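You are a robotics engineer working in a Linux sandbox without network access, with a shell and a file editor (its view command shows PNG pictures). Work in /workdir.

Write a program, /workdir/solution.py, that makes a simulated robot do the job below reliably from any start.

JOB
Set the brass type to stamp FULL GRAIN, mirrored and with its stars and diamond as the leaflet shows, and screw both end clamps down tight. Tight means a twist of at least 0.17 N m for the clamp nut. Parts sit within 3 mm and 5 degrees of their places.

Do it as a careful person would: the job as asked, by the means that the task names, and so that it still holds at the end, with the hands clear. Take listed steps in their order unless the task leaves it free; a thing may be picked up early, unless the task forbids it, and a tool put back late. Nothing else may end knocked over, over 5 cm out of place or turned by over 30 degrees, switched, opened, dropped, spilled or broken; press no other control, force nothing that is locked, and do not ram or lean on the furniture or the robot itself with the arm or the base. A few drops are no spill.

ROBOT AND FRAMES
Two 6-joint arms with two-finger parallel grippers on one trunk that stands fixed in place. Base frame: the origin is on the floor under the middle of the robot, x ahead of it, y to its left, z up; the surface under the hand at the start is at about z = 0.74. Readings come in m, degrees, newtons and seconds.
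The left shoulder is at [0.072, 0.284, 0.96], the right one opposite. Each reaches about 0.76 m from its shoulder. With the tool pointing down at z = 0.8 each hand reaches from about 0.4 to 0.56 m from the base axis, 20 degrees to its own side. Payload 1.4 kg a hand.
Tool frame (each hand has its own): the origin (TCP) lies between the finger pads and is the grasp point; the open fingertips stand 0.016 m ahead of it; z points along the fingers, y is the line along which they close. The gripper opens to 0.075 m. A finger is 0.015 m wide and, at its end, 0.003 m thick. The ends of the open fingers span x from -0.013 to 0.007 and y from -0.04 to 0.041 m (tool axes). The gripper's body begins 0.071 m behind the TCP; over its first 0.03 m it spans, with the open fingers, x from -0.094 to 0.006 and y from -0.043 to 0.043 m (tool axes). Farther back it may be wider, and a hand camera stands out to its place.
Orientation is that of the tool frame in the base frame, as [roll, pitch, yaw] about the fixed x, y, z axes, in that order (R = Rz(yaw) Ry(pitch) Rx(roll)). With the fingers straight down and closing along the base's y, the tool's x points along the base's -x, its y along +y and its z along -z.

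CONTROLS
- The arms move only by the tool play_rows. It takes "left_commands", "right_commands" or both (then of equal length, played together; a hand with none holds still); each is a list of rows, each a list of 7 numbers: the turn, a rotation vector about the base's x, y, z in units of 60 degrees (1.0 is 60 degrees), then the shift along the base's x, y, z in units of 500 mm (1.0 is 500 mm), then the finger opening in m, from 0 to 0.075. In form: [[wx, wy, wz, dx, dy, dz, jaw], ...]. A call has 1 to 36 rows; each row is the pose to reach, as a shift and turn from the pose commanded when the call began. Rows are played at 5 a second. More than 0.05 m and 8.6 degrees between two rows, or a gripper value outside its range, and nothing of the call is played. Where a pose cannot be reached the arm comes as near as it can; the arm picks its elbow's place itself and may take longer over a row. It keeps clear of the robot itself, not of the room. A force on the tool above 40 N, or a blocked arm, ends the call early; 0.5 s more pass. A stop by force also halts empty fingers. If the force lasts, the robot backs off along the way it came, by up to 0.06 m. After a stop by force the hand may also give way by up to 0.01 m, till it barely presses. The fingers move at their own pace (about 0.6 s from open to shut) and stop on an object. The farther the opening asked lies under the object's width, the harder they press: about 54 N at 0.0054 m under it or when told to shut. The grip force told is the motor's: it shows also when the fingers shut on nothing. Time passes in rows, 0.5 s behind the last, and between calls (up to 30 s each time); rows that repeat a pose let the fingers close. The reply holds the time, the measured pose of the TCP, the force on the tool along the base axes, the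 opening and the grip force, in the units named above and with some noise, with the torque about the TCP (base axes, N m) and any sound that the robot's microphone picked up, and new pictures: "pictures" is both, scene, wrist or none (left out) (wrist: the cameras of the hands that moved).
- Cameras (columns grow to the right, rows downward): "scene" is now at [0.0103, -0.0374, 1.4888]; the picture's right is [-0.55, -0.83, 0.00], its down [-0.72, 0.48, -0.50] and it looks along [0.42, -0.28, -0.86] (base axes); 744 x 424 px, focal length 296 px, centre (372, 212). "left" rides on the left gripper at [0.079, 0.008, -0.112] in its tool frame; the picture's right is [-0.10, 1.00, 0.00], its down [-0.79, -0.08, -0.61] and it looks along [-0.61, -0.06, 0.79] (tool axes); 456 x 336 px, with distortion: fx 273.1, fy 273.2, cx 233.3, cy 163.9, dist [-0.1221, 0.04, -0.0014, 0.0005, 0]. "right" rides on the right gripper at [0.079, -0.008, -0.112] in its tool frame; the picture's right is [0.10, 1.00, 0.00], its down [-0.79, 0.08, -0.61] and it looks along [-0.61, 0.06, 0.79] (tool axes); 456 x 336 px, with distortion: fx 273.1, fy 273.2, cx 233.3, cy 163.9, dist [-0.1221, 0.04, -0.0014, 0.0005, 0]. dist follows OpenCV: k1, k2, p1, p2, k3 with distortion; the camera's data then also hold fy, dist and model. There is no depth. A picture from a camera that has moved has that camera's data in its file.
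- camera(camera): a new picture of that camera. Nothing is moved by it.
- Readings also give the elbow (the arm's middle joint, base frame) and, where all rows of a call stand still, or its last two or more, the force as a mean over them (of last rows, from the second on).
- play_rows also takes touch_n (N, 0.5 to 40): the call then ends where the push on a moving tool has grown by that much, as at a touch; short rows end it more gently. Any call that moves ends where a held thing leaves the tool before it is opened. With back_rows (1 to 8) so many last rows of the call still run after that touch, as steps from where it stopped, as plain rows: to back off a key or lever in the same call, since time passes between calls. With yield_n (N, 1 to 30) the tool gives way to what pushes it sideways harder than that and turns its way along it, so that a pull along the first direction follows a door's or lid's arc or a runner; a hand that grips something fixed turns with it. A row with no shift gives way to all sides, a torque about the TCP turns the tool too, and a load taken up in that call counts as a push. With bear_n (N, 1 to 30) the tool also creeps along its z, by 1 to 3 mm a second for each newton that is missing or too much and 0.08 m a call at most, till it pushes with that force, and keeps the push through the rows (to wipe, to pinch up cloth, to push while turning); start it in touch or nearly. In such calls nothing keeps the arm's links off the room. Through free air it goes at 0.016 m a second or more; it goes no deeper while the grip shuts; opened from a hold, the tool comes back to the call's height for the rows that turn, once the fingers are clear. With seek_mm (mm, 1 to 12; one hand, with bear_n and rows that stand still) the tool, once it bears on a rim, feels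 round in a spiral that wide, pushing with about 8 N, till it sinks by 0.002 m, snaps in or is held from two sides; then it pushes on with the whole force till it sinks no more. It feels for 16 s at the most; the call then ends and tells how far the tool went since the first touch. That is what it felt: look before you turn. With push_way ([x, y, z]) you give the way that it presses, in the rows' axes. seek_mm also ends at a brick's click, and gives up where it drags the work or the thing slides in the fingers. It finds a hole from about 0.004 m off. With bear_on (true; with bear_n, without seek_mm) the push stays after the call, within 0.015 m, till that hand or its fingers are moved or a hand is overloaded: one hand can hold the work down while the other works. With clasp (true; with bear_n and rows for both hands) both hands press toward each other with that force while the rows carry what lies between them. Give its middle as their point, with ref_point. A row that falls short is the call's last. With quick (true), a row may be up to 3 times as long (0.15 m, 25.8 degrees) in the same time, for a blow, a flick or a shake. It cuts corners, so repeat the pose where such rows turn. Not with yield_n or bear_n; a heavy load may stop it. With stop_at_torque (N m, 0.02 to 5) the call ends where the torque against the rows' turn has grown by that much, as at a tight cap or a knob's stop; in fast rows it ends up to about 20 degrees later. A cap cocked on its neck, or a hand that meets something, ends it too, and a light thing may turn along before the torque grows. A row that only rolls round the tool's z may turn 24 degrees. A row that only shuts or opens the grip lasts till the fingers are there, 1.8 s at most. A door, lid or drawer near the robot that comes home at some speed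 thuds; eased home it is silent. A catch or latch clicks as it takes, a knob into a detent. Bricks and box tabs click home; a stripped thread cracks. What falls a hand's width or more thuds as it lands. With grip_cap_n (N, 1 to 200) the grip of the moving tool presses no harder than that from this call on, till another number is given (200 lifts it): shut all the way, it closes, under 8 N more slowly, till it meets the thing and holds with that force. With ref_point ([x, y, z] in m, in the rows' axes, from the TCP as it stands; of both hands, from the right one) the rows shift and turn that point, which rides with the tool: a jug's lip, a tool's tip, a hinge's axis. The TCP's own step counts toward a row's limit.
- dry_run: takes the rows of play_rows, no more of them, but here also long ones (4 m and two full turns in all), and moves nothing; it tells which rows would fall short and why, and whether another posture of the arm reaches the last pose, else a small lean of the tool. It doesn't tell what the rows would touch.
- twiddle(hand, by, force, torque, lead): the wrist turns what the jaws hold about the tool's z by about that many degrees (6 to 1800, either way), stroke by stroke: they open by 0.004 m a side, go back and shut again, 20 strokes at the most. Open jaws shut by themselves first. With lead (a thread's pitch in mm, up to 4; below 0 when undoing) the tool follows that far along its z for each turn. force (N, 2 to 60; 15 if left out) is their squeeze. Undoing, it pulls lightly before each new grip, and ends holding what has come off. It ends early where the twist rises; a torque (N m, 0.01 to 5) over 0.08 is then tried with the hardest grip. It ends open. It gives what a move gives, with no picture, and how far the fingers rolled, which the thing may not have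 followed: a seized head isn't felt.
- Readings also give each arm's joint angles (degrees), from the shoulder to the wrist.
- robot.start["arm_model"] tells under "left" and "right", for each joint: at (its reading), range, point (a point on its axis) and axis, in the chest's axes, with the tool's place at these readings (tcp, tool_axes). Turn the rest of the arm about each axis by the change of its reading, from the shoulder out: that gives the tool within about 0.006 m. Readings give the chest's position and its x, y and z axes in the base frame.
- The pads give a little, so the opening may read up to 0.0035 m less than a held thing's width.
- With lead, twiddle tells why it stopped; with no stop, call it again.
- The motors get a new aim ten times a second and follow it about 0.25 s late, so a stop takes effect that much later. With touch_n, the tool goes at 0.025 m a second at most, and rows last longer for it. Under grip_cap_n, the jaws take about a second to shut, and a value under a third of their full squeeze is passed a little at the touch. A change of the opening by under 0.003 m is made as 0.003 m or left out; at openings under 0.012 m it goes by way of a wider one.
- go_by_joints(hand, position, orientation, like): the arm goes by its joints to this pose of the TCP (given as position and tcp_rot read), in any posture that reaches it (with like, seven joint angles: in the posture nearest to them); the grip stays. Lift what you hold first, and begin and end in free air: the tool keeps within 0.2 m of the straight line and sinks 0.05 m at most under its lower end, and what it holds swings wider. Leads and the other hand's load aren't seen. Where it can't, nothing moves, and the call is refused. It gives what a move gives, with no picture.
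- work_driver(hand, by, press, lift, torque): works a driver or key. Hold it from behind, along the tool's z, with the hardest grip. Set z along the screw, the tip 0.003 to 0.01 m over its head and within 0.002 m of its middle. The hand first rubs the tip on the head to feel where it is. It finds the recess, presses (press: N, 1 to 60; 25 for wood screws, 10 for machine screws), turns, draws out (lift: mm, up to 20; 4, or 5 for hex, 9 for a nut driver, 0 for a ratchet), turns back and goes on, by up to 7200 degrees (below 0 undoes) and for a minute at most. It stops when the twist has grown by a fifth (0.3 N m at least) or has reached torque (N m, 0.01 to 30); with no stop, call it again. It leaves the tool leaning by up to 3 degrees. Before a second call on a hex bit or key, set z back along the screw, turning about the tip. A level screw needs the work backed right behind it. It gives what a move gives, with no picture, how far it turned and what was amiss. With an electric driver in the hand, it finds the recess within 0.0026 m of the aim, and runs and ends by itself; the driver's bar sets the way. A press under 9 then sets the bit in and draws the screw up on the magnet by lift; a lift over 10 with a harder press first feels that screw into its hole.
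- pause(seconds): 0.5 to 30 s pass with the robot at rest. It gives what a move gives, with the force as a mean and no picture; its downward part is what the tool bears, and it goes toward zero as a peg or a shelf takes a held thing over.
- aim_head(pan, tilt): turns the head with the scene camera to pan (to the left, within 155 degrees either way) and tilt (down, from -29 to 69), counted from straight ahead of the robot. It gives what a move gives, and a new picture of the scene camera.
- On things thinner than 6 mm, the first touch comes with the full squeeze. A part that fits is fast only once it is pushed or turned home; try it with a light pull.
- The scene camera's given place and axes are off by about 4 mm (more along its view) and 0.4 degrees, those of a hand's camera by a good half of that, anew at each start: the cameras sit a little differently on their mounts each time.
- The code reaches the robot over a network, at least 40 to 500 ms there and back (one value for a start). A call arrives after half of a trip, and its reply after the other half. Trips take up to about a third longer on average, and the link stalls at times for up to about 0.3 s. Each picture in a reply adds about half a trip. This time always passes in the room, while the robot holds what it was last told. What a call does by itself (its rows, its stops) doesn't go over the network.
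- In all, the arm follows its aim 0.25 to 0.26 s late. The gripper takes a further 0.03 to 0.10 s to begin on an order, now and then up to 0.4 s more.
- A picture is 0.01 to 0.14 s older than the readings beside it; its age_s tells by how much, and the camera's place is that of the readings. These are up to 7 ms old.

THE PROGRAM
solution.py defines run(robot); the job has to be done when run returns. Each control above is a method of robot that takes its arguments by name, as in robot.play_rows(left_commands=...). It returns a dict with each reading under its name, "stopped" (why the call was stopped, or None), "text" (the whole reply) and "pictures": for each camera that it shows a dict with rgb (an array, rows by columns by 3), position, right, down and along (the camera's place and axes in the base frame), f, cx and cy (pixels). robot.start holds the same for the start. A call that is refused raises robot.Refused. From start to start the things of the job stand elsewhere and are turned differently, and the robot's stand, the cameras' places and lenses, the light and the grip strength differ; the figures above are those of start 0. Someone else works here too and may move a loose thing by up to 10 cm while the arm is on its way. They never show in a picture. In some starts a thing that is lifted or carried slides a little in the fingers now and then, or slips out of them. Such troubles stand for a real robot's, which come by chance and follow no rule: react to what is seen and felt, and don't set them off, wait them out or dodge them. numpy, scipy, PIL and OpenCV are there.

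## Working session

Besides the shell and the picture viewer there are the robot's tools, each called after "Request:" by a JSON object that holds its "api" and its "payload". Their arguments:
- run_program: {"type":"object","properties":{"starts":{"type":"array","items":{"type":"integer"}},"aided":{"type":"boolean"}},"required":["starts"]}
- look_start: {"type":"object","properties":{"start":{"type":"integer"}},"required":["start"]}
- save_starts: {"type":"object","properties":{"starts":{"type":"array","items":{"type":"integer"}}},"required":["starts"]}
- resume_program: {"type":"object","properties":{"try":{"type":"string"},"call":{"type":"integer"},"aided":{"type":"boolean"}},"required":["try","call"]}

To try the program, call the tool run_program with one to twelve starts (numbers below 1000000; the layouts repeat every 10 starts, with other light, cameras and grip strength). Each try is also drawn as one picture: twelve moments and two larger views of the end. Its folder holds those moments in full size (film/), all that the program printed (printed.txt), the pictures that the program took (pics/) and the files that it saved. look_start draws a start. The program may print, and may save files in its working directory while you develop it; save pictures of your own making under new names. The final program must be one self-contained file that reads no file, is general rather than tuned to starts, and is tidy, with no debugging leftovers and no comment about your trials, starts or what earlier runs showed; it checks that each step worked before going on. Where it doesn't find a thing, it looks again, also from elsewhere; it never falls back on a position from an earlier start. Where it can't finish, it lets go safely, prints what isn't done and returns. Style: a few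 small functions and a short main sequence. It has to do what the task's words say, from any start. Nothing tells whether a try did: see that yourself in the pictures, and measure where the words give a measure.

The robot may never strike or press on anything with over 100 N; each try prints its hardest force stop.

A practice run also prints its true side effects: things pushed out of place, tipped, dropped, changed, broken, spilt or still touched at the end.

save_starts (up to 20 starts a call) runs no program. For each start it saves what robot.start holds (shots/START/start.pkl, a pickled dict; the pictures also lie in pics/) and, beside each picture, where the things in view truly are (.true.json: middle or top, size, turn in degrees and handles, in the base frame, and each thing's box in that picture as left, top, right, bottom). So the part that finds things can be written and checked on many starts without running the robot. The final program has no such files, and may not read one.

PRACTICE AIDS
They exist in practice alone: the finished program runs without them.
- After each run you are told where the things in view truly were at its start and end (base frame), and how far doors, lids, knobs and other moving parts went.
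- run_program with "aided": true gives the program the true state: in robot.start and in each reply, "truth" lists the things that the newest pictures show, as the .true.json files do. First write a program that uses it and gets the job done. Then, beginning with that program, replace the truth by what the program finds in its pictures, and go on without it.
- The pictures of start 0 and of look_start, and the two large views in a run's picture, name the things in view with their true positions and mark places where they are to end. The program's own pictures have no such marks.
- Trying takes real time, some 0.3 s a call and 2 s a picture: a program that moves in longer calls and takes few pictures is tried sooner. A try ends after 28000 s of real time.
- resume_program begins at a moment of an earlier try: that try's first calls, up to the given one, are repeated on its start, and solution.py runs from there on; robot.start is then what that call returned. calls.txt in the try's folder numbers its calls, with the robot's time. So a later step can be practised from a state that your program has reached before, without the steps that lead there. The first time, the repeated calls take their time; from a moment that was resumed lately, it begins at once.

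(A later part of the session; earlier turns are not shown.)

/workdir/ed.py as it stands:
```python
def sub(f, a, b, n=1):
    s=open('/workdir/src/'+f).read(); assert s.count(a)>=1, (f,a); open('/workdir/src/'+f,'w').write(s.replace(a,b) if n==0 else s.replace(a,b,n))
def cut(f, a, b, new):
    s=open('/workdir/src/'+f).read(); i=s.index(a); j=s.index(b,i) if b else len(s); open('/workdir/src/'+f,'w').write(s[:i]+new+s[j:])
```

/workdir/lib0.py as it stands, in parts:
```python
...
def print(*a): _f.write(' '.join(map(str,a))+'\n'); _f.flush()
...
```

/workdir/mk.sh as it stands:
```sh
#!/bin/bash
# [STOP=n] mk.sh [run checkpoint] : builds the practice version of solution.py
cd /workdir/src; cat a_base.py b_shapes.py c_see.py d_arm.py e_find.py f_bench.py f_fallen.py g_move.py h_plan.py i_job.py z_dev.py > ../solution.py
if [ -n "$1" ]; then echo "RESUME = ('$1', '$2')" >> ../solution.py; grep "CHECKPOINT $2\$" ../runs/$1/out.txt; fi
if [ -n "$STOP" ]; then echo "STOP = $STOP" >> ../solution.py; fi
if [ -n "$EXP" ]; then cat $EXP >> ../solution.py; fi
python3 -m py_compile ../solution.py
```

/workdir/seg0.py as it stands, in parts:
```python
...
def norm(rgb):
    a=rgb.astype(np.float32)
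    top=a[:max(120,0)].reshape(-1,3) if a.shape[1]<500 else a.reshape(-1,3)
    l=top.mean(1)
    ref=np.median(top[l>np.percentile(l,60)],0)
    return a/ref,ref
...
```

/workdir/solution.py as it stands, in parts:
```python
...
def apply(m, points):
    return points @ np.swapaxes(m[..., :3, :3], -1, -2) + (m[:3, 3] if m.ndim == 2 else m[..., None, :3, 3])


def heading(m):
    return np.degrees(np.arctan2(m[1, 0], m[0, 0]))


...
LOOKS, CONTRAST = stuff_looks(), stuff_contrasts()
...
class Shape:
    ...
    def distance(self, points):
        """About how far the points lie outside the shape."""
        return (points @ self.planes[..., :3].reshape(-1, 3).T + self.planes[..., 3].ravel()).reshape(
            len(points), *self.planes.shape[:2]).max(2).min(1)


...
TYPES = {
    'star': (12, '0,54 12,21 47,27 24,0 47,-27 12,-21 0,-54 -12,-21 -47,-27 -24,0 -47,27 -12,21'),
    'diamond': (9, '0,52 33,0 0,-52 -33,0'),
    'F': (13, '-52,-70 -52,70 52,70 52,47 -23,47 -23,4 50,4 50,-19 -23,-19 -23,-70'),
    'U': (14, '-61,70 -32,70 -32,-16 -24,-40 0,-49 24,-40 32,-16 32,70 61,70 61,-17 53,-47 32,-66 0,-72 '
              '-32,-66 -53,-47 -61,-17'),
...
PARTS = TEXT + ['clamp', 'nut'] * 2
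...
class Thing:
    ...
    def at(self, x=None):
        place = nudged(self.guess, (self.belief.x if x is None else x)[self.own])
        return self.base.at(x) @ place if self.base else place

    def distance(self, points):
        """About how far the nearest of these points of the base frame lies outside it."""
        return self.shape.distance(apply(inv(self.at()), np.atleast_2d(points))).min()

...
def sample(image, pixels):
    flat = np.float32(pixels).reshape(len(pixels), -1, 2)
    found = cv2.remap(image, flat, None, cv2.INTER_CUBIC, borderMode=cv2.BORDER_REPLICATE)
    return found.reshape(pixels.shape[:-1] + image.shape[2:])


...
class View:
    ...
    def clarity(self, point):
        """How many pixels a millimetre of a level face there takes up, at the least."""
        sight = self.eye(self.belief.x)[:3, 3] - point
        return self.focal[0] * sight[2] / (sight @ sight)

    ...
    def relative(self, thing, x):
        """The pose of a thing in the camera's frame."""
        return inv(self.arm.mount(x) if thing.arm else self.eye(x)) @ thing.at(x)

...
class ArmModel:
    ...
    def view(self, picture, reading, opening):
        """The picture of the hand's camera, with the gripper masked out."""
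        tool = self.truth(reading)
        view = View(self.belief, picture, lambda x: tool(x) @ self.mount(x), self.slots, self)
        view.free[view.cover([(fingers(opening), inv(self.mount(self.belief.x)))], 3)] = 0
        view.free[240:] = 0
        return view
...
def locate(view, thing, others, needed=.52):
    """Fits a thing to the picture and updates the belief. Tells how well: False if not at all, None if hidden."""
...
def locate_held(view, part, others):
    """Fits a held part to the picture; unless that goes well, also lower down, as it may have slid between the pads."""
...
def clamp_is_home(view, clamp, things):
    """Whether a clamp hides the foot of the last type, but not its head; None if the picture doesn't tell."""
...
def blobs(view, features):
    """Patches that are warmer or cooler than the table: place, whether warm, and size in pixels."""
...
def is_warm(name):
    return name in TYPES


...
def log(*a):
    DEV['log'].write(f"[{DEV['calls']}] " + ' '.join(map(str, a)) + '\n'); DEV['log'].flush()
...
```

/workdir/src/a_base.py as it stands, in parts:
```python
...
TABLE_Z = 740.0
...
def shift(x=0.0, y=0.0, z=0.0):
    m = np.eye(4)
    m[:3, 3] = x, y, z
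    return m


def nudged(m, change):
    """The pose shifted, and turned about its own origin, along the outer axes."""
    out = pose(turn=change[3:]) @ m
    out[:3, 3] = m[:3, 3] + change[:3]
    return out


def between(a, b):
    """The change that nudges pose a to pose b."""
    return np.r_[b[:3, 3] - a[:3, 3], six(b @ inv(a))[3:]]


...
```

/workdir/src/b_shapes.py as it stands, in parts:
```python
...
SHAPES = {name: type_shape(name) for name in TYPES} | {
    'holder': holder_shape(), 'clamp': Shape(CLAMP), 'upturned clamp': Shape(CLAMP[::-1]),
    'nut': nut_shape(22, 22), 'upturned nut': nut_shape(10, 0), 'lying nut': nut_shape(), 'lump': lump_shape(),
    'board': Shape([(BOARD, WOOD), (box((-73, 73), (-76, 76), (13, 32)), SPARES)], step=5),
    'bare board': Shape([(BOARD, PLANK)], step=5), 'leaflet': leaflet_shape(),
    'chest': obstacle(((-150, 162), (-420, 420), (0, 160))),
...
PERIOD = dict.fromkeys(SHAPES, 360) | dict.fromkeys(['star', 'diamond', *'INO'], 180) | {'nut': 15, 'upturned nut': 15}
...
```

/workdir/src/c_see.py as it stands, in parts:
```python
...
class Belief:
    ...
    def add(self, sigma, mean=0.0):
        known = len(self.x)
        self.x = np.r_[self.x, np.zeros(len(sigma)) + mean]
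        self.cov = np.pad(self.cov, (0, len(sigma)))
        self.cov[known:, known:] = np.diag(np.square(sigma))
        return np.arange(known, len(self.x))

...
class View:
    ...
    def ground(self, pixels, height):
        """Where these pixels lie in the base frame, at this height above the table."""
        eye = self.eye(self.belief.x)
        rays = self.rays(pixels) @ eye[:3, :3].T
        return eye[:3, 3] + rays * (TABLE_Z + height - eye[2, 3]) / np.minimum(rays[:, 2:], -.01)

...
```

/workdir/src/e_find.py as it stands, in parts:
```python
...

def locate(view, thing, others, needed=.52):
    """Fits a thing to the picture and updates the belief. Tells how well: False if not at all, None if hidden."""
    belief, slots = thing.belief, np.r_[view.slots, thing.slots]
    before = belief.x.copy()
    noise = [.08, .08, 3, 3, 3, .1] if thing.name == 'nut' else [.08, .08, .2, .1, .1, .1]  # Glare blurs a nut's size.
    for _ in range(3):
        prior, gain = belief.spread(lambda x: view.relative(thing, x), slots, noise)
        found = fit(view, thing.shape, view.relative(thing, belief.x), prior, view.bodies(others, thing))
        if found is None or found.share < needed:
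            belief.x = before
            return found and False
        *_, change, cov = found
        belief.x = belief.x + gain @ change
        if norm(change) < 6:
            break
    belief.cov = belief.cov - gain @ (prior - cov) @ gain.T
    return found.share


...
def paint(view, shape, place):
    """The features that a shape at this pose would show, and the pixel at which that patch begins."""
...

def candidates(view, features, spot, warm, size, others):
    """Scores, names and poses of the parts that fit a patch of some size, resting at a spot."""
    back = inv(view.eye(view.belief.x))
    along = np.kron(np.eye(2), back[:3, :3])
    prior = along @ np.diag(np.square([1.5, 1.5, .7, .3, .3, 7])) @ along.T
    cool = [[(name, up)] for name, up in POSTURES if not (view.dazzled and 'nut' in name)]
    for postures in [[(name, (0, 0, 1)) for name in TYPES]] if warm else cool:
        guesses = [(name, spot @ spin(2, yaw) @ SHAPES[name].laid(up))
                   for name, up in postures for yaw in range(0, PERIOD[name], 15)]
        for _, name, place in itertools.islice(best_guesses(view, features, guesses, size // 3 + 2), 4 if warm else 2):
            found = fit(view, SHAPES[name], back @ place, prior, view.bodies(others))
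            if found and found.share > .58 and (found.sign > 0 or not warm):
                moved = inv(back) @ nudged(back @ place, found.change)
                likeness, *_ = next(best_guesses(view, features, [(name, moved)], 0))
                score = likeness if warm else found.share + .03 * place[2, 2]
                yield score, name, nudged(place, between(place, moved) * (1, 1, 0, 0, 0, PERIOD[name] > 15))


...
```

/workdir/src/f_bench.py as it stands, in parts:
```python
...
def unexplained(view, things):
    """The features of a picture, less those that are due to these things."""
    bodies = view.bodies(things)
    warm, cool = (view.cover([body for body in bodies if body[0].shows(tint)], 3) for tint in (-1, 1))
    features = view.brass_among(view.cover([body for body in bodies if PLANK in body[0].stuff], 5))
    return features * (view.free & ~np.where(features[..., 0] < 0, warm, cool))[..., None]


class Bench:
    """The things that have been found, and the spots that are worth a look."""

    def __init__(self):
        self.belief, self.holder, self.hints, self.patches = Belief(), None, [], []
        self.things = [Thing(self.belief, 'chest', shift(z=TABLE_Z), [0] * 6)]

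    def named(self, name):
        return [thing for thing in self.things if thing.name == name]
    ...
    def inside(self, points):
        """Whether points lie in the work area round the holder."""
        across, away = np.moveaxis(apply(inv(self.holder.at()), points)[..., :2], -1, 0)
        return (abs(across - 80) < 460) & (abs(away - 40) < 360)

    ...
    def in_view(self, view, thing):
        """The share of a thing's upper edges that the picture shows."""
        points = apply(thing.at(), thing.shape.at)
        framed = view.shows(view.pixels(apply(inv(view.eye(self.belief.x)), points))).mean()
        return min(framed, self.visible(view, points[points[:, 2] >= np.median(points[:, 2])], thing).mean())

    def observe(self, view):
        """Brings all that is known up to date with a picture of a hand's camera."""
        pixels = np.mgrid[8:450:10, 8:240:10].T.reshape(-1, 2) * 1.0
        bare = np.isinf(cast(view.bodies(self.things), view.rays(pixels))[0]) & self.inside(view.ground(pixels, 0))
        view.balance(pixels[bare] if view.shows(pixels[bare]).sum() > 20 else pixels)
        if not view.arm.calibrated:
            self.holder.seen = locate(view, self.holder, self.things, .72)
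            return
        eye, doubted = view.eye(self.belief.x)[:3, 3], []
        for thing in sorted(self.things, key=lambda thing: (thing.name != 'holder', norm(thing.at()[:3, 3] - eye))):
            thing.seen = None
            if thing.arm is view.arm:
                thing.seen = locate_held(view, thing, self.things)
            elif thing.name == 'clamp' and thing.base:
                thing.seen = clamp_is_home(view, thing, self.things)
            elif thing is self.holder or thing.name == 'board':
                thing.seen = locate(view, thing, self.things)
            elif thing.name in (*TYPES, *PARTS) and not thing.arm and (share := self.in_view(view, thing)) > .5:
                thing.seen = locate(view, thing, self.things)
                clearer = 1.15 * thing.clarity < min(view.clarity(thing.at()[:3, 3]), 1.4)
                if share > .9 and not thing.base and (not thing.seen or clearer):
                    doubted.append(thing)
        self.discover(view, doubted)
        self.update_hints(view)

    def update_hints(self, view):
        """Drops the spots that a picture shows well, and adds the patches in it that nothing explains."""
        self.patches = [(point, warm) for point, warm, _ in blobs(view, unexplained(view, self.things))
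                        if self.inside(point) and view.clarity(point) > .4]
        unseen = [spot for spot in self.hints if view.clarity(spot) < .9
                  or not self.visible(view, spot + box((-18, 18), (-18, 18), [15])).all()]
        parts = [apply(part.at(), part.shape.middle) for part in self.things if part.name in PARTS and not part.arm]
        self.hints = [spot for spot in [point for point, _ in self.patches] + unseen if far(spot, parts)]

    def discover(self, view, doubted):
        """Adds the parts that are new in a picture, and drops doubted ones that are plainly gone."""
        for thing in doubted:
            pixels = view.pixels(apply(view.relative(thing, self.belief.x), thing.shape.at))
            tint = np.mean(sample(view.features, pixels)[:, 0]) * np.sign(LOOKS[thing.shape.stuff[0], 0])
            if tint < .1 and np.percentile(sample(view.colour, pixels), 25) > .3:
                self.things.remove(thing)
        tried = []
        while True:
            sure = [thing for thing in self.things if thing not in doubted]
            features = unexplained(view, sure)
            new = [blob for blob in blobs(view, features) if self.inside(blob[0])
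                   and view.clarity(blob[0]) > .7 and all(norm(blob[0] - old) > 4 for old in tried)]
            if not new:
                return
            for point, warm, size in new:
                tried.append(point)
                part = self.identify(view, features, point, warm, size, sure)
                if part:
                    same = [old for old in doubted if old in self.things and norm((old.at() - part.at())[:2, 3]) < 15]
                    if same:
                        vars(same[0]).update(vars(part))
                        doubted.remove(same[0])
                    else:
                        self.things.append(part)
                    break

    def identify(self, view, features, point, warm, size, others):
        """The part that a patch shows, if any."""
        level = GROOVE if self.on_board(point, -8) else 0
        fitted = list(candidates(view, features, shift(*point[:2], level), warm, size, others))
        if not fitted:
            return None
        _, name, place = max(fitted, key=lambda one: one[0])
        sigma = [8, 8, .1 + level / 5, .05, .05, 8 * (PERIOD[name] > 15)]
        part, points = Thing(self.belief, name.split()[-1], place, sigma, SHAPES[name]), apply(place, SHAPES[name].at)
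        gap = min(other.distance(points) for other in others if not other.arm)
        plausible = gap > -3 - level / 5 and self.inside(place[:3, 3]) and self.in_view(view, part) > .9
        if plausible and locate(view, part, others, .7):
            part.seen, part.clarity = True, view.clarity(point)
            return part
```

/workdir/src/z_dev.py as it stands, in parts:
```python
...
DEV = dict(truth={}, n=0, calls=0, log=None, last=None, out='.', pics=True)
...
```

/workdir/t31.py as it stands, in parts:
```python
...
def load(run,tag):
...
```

```bash
cd /workdir && sed -n '/^def hand_points/,$p' src/b_shapes.py | tail -26; f(){ echo "== $1"; awk -F'[][]' -v a=$2 -v b=$3 '$2>=a && $2<=b' runs/$1/out.txt | grep -v 'HOME\|CHECKP\|align' | cut -c1-150; }; f 081_start9787 600 670; f 081_start9676 40 100
```

```text
        back, thick = (np.interp(z, (-46, -11, TIP), ends) for ends in ((-85, -28.3, PAD_BACK), (22, 7.6, 2.85)))
        across = side * np.linspace(narrow / 2, wide / 2 + thick, 3)
        points.append(box(np.linspace(back, PAD_FRONT, 4 + (16 - z) // 8), across, [z]))
    body = box(np.linspace(-98, 10, 7), np.linspace(-62, 62, 8), (-55, -105))
    camera = apply(shift(85, 0, -118) @ spin(1, -38), box((-22, 0, 22), (-26, -9, 9, 26), (-22, -7, 7, 22)))
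    bracket, wrist = box((20, 35, 50), (-10, 10), [-95]), box((-85, -44, -3), (-40, 0, 40), (-170, -240))
    return np.vstack([*points, body, camera, bracket, wrist])


CLAMP = [(box((-25, -21), (-11, 11), (FOOT, 34)), DARK), (box((-25, 25), (-11, 11), (0, FOOT)), DARK)]
BOARD = box((-82, 82), (-85, 85), (0, 13))
SHAPES = {name: type_shape(name) for name in TYPES} | {
    'holder': holder_shape(), 'clamp': Shape(CLAMP), 'upturned clamp': Shape(CLAMP[::-1]),
    'nut': nut_shape(22, 22), 'upturned nut': nut_shape(10, 0), 'lying nut': nut_shape(), 'lump': lump_shape(),
    'board': Shape([(BOARD, WOOD), (box((-73, 73), (-76, 76), (13, 32)), SPARES)], step=5),
    'bare board': Shape([(BOARD, PLANK)], step=5), 'leaflet': leaflet_shape(),
    'chest': obstacle(((-150, 162), (-420, 420), (0, 160))),
    'surroundings': obstacle(((-900, -385), (-120, 130), (0, 80)), ((-900, -385), (130, 600), (0, 255)),
                             ((570, 900), (-600, 600), (0, 255)))}
PARTS = TEXT + ['clamp', 'nut'] * 2
# The turn after which a shape looks the same.
PERIOD = dict.fromkeys(SHAPES, 360) | dict.fromkeys(['star', 'diamond', *'INO'], 180) | {'nut': 15, 'upturned nut': 15}
# How clamps and nuts can come to rest: the shape that they show, and which direction of it points up.
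POSTURES = [('clamp', (0, 0, 1)), ('clamp', (0, 1, 0)), ('clamp', (0, -1, 0)),
            ('upturned clamp', (1, 0, 0)), ('upturned clamp', (-28, 0, -46)),
            ('nut', (0, 0, 1)), ('lying nut', (1, 0, 0)), ('upturned nut', (0, 0, -1))]
== 081_start9787
[600] look left 1.7s 
[601] grip error [-1.16  0.9   0.71 -0.13 -0.26  0.09] opening 21.5 22 0
[601] holding [  19.84   -0.     21.71 -180.      0.     -0.41]
[603] look left 0.2s holder clamp*
[603] in hand True [  19.58    0.04   22.42 -179.94   -0.68   -0.6 ]
[608] look left 0.4s holder clamp*
[610] set down [ 0.62 -0.68 -2.13  0.37  0.22  0.06]
[613] look left 1.8s holder
[613] PLAN clamp right merit -0.00 width 22 tilt 16 16 [-15.01  -0.    40.6 ] final
[619] look right 0.4s holder
[621] look right 2.0s holder
[624] look right 2.0s holder
[626] grip error [ 0.2   0.12 -0.43  0.03  0.18 -0.05] opening 21.2 22 0
[626] holding [ 25.82  -0.    34.46 178.21  -0.   -25.32]
[628] look right 0.4s holder clamp*
[628] in hand True [ 25.54  -0.07  35.37 178.09  -0.15 -25.91]
[633] look right 0.5s holder clamp*
[635] look right 0.5s holder clamp*
[636] look right 0.5s holder clamp*
[638] look right 0.5s holder clamp*
[640] look right 0.4s holder clamp*
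[641] down [ 1.53 -1.24  8.02 -0.04 -0.21  0.  ] [1.4, -0.1, 4.3]
[642] look right 0.5s holder
[644] look right 0.5s holder clamp*
[646] look right 0.5s holder clamp*
[648] look right 0.5s holder clamp*
[649] down [ -0.66  -0.51 -10.06  -0.05  -0.15  -0.  ] [0.7, 0.8, 3.6]
[652] look right 0.5s holder
[652] placed True [ 0.  0.  0. -0. -0.  0.]
[652] PLAN clamp left merit 0.87 width 22 tilt 28 28 [-24.88   0.    23.53] [  25.   -100.     -0.36   -0.     -0.15   89.52]
[657] look left 1.7s 
[659] look left 2.2s +clamp
[661] look left 0.5s 
[662] grip error [ 0.42  0.7   1.16 -0.09  0.06 -0.08] opening 21.3 22 0
[662] holding [ -10.49    0.     33.61   -0.   -151.94   -0.  ]
[664] look left 1.9s clamp*? clamp?
[664] in hand False [ -10.49    0.     33.61   -0.   -151.94   -0.  ]
[669] look left 1.9s holder clamp*?
== 081_start9676
[40] look right 0.4s 
[43] look right 0.4s 
[46] look right 0.3s 
[46] VOTES [ 717.89 -210.65  750.  ] 4.1367836 5
[51] look right 6.4s holder +star +A +nut
[54] look right 3.2s holder
[59] look left 2.2s holder nut? +F
[64] look right 2.7s nut?
[67] look right 4.4s nut?
[67] VOTES [625.82 -60.36 768.  ] 3.7568972 5
[67] FALLEN nut 0.40710574 [632.94 -59.28 765.24] [ 0.91 -0.   -0.41] 148.0297364565167
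[67] DISLODGE right 0.3327111097856441 [ 7.9  -4.56  7.82] 40.00000000000004 -29.999999999999993
[70] look right 0.6s holder nut?
[73] look right 0.6s holder nut?
[75] look right 0.6s holder
[76] grip error [ 0.83  0.28  1.15 -0.29 -0.06  0.03] opening 4.8999999999999995 30 0
[76] holding [ -1.13  -0.    13.   154.81 -41.48 -56.25]
[78] look right 0.6s holder nut?
[78] in hand False [ -1.13  -0.    13.   154.81 -41.48 -56.25]
[83] look right 1.3s holder +L
[85] set down [ 0.75 -0.11  5.58 -0.21 -0.24 -0.25]
[88] look right 4.1s holder +nut +clamp
[92] look right 2.7s holder +G
[97] look left 3.5s holder +diamond +L +nut -nut
[100] look left 2.7s holder nut? +clamp
```

```bash
cd /workdir && cp solution.py old/sol081.py && python3 - <<'E'
from ed import *
cut('f_bench.py','''        eye, doubted = view.eye(self.belief.x)[:3, 3], []''','''    def update_hints''','''        eye, plain = view.eye(self.belief.x)[:3, 3], []
        for thing in sorted(self.things, key=lambda thing: (thing.name != 'holder', norm(thing.at()[:3, 3] - eye))):
            thing.seen = None
            if thing.arm is view.arm:
                thing.seen = locate_held(view, thing, self.things)
            elif thing.name == 'clamp' and thing.base:
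                thing.seen = clamp_is_home(view, thing, self.things)
            elif thing is self.holder or thing.name == 'board':
                thing.seen = locate(view, thing, self.things)
            elif thing.name in (*TYPES, *PARTS) and not thing.arm and (share := self.in_view(view, thing)) > .5:
                thing.seen = locate(view, thing, self.things)
                if share > .9 and not thing.base:
                    plain.append(thing)
        self.discover(view, self.doubts(view, plain))
        self.update_hints(view)

    def doubts(self, view, parts):
        """Those of the parts that don't fit, show more clearly than before, or leave a patch next to them."""
        doubted = [part for part in parts
                   if not part.seen or 1.15 * part.clarity < min(view.clarity(part.at()[:3, 3]), 1.4)]
        patches = list(blobs(view, unexplained(view, [thing for thing in self.things if thing not in doubted])))
        return [part for part in parts if part in doubted
                or any(warm == is_warm(part.name) and part.distance(point) < 25 for point, warm, _ in patches)]

''')
cut('f_bench.py','''    def discover(self''','''    def identify(self''','''    def discover(self, view, doubted):
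        """Adds the parts that are new in a picture, and drops doubted ones for which nothing is left to explain."""
        tried, found = [], []
        while True:
            sure = [thing for thing in self.things if thing not in doubted]
            features = unexplained(view, sure)
            new = [blob for blob in blobs(view, features) if self.inside(blob[0])
                   and view.clarity(blob[0]) > .7 and all(norm(blob[0] - old) > 4 for old in tried)]
            if not new:
                break
            tried.append(new[0][0])
            if part := self.identify(view, features, *new[0], sure):
                found.append(self.admit(view, features, part, doubted))
        for part in doubted:
            if is_gone(view, unexplained(view, found), part):
                self.things.remove(part)

    def admit(self, view, features, part, doubted):
        """Takes in a part instead of the doubted ones in its place, unless one of them is more like the picture."""
        rivals = [old for old in doubted if old.distance(apply(part.at(), part.shape.at)) < 1]
        best = max([old for old in rivals if old.seen] + [part],
                   key=lambda one: likeness(view, features, one.shape, one.at()))
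        log('RIVALS', [(one.name, round(likeness(view, features, one.shape, one.at())), one.seen and round(float(one.seen), 2), round(heading(one.at()))) for one in rivals + [part]]) if rivals else 0
        kept, *dropped = rivals or [part]
        vars(kept).update(vars(best), clarity=part.clarity)
        self.things = [thing for thing in self.things if thing not in rivals] + [kept]
        doubted[:] = [old for old in doubted if old not in rivals]
        return kept

''')
sub('f_bench.py','''class Bench:''','''def is_gone(view, features, part):
    """Whether the features show nothing of a part. A nut may just be dark, where it mirrors the hand."""
    pixels = view.pixels(apply(view.relative(part, part.belief.x), part.shape.at))
    tint = np.mean(sample(features, pixels)[:, 0]) * np.sign(LOOKS[part.shape.stuff[0], 0])
    return tint < .1 and (part.name != 'nut' or np.percentile(sample(view.colour, pixels), 25) > .3)


class Bench:''')
E
grep -n "best_guesses\|is_warm" src/*.py | cut -c1-170
```

```text
src/e_find.py:70:def best_guesses(view, features, guesses, reach):
src/e_find.py:96:        for _, name, place in itertools.islice(best_guesses(view, features, guesses, size // 3 + 2), 4 if warm else 2):
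src/e_find.py:100:                likeness, *_ = next(best_guesses(view, features, [(name, moved)], 0))
src/f_bench.py:110:        for _, _, place in itertools.islice(best_guesses(view, features, guesses, 25), 6):
src/f_bench.py:158:                or any(warm == is_warm(part.name) and part.distance(point) < 25 for point, warm, _ in patches)]
src/f_fallen.py:7:def is_warm(name):
src/f_fallen.py:70:    if is_warm(name):
src/i_job.py:67:        names = [name for name in sorted(bench.missing()) if is_warm(name) == warm]
src/i_job.py:154:            if norm(point - spot) < 45 and warm in map(is_warm, bench.missing()) and far(point, examined):
```

```bash
cd /workdir && python3 - <<'E'
from ed import *
cut('e_find.py','def best_guesses','def candidates','''def likeness(view, features, shape, place, reach=0):
    """How like the features a shape at this pose is when slid by up to so many pixels, and by which at best."""
    patch, low = paint(view, shape, place)
    window = cv2.warpAffine(features, np.c_[np.eye(2), reach - low], np.add(patch.shape[1::-1], 2 * reach))
    _, score, _, offset = cv2.minMaxLoc(cv2.matchTemplate(window, patch, cv2.TM_CCORR))
    return score - np.square(patch).sum() / 2, np.subtract(offset, reach)


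def best_guesses(view, features, guesses, reach):
    """Slides each guess (name, pose on the table) to where it looks most like the picture; best first."""
    back = inv(view.eye(view.belief.x))
    rated = [(*likeness(view, features, SHAPES[name], back @ place, reach), name, place) for name, place in guesses]
    for _, offset, name, place in sorted(rated, key=lambda guess: -guess[0]):
        middle = apply(place, SHAPES[name].middle)
        moved = view.ground(view.pixels(apply(back, middle[None])) + offset, middle[2] - TABLE_Z)[0]
        yield name, shift(*(moved - middle)) @ place


''')
sub('e_find.py','for _, name, place in itertools.islice(best','for name, place in itertools.islice(best')
sub('f_bench.py','for _, _, place in itertools.islice(best','for _, place in itertools.islice(best')
sub('e_find.py','''                moved = inv(back) @ nudged(back @ place, found.change)
                likeness, *_ = next(best_guesses(view, features, [(name, moved)], 0))
                score = likeness if warm else found.share + .03 * place[2, 2]
                yield score, name, nudged(place, between(place, moved) * (1, 1, 0, 0, 0, PERIOD[name] > 15))''',
'''                moved = nudged(back @ place, found.change)
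                score = likeness(view, features, SHAPES[name], moved)[0] if warm else found.share + .03 * place[2, 2]
                yield score, name, nudged(place, between(place, inv(back) @ moved) * (1, 1, 0, 0, 0, PERIOD[name] > 15))''')
sub('f_bench.py','''key=lambda one: likeness(view, features, one.shape, one.at()))''','''key=lambda one: likeness(view, features, one.shape, view.relative(one, self.belief.x))[0])''')
sub('f_bench.py','''round(likeness(view, features, one.shape, one.at()))''','''round(likeness(view, features, one.shape, view.relative(one, self.belief.x))[0])''')
sub('f_bench.py','''        kept, *dropped = rivals or [part]
''','''        kept = (rivals or [part])[0]
''')
sub('f_fallen.py','''def is_warm(name):
    return name in TYPES


''','')
sub('e_find.py','''def locate(view''','''def is_warm(name):
    return name in TYPES


def locate(view''')
E
./mk.sh
cat > rp7.py <<'E'
# rp7.py run upto : the old program (sol081) drives; at each look the new perception is tried from the same state
import sys,pickle,os,types,numpy as np,time
run=sys.argv[1]; out=f'/workdir/rp_{run}'; os.makedirs(out,exist_ok=True)
m=types.ModuleType('S'); sys.modules['S']=m; exec(compile(open('/workdir/old/sol081.py').read(),'sol081.py','exec'),m.__dict__)
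ns=dict(m.__dict__); msgs=[]; ns['log']=lambda *a: msgs.append(a) if a[0]=='RIVALS' else 0
exec(open('/workdir/src/e_find.py').read()+'\n'+open('/workdir/src/f_bench.py').read(),ns)
m.cv2.setNumThreads(1); calls=pickle.load(open(f'/workdir/runs/{run}/calls.pkl','rb'))[:int(sys.argv[2])]; m.DEV['out']=out; m.DEV['pics']=False
_o=m.Bench.observe; T=[0,0]
def state(b): return [(t.name,t.at()) for t in b.things if not t.arm and not t.base and t.name in (*m.TYPES,*m.PARTS)]
def show(s): return [(n,*map(int,P[:2,3]),int(m.heading(P)),round(float(P[2,2]),1)) for n,P in s]
def minus(a,b): return [(n,P) for n,P in a if not any(n==k and np.linalg.norm((P-Q)[:3,3])<5 and (abs((m.heading(P)-m.heading(Q)+m.PERIOD[n]/2)%m.PERIOD[n]-m.PERIOD[n]/2)<10) for k,Q in b)]
def observe(b,view):
    keep=b.belief.x.copy(),b.belief.cov.copy(),list(b.things),[dict(vars(t)) for t in b.things],list(b.hints),view.colour.copy()
    msgs.clear(); cls=b.__class__; b.__class__=ns['Bench']; t=time.process_time(); b.observe(view); T[0]+=time.process_time()-t; new=state(b); b.__class__=cls
    b.belief.x,b.belief.cov,b.things,vs,b.hints,view.colour=keep
    for t,v in zip(b.things,vs): vars(t).clear(); vars(t).update(v)
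    t=time.process_time(); _o(b,view); T[1]+=time.process_time()-t; old=state(b)
    if minus(new,old) or minus(old,new): print(m.DEV['calls'],'new only',show(minus(new,old)),'old only',show(minus(old,new)),[x[1] for x in msgs],flush=True)
m.Bench.observe=observe
try: m.run(None,calls)
except SystemExit as e: print(run,e,T)
E
export OMP_NUM_THREADS=1 OPENBLAS_NUM_THREADS=1; (timeout 570 python3 rp7.py 081_start9787 765 > v/r1.txt 2>&1 &  timeout 570 python3 rp7.py 081_start9676 400 > v/r2.txt 2>&1; wait); cat v/r1.txt v/r2.txt | cut -c1-330
```

```text
678 new only [] old only [('clamp', 346, 5, 4, 1.0)] []
081_start9787 end of replay [196.10848132999962, 167.6083385980002]
100 new only [] old only [('nut', 377, 178, 0, 1.0)] [[('nut', -448, False, 0), ('clamp', 598, 1.0, -89)]]
149 new only [] old only [('clamp', 389, 20, -120, 1.0)] [[('nut', 366, 0.67, 142), ('clamp', 324, 0.57, -121), ('nut', 415, 1.0, -76)]]
311 new only [('clamp', 390, 19, 59, 1.0)] old only [('clamp', 390, 19, -120, 1.0)] [[('nut', 506, 0.86, -115), ('nut', 416, 1.0, -101)], [('clamp', 387, 0.54, -121), ('clamp', 642, 1.0, 59)]]
081_start9676 end of replay [148.74685718899994, 112.77284147700013]
```

```bash
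cd /workdir && ls && wc -l src/*.py && cat fin.sh mk.sh && diff -rq src old/src_081
```

```text
__pycache__
body.py
cal0.py
cal1.py
cal2.py
cal3.py
dev.py
ds
dump.py
ed.py
fin.sh
geo1.py
geo2.py
gl1.py
gl2.py
glyphs.pkl
hp.pkl
kin.py
lg.sh
lib0.py
mk.sh
mo.sh
mont.py
old
out.txt
ov.sh
pics
replay.py
rp
rp2.py
rp3.py
rp4.py
rp5.py
rp6.py
rp7.py
rp_077_start6009
rp_077_start6014
rp_077_start6027
rp_077_start6033
rp_077_start6045
rp_077_start6051
rp_077_start6056
rp_077_start6060
rp_081_start9676
rp_081_start9787
runs
runs_005_start12.pkl
runs_005_start5.pkl
safe_053.py
seg0.py
shots
solution.py
src
start0
starts.pkl
t0.py
t1.py
t10.py
t11.py
t12.py
t13.py
t14.py
t15.py
t16.py
t17.py
t18.py
t19.py
t2.py
t20.py
t21.py
t22.py
t23.py
t24.py
t25.py
t26.py
t27.py
t28.py
t29.py
t3.py
t30.py
t31.py
t32.py
t33.py
t34.py
t35.py
t36.py
t37.py
t38.py
t39.py
t4.py
t40.py
t41.py
t42.py
t43.py
t44.py
t45.py
t46.py
t47.py
t48.py
t49.py
t5.py
t50.py
t51.py
t52.py
t53.py
t54.py
t55.py
t56.py
t57.py
t58.py
t59.py
t6.py
t60.py
t61.py
t62.py
t63.py
t64.py
t65.py
t66.py
t7.py
t8.py
t9.py
truths.pkl
v
vis0.py
zoom.py
   130 src/a_base.py
   222 src/b_shapes.py
   280 src/c_see.py
    90 src/d_arm.py
   117 src/e_find.py
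   211 src/f_bench.py
    75 src/f_fallen.py
   176 src/g_move.py
   193 src/h_plan.py
   433 src/i_job.py
    34 src/x_dbg.py
    20 src/x_drop.py
    30 src/x_drop2.py
    32 src/x_exp.py
    11 src/x_marks.py
    18 src/x_nut.py
     4 src/x_pop.py
     9 src/x_row.py
    20 src/x_seek.py
    17 src/x_settle.py
    59 src/x_survey.py
    18 src/x_sway.py
    27 src/x_sway2.py
   111 src/z_dev.py
  2337 total
#!/bin/bash
# builds the final solution.py
cd /workdir/src; python3 - <<'P'
import re
parts=[open(f+'.py').read().strip('\n') for f in 'a_base b_shapes c_see d_arm e_find f_bench f_fallen g_move h_plan i_job'.split()]
s='\n\n\n'.join(parts)+'\n'
s=re.sub(r'(?m)^ *log\(.*\n','',s)
open('../solution.py','w').write(s)
P
cd ..; python3 -m py_compile solution.py; python3 -m pyflakes solution.py 2>/dev/null; wc -l solution.py; awk 'length>130' solution.py | wc -l
#!/bin/bash
# [STOP=n] mk.sh [run checkpoint] : builds the practice version of solution.py
cd /workdir/src; cat a_base.py b_shapes.py c_see.py d_arm.py e_find.py f_bench.py f_fallen.py g_move.py h_plan.py i_job.py z_dev.py > ../solution.py
if [ -n "$1" ]; then echo "RESUME = ('$1', '$2')" >> ../solution.py; grep "CHECKPOINT $2\$" ../runs/$1/out.txt; fi
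if [ -n "$STOP" ]; then echo "STOP = $STOP" >> ../solution.py; fi
if [ -n "$EXP" ]; then cat $EXP >> ../solution.py; fi
python3 -m py_compile ../solution.py
Files src/e_find.py and old/src_081/e_find.py differ
Files src/f_bench.py and old/src_081/f_bench.py differ
Files src/f_fallen.py and old/src_081/f_fallen.py differ
```

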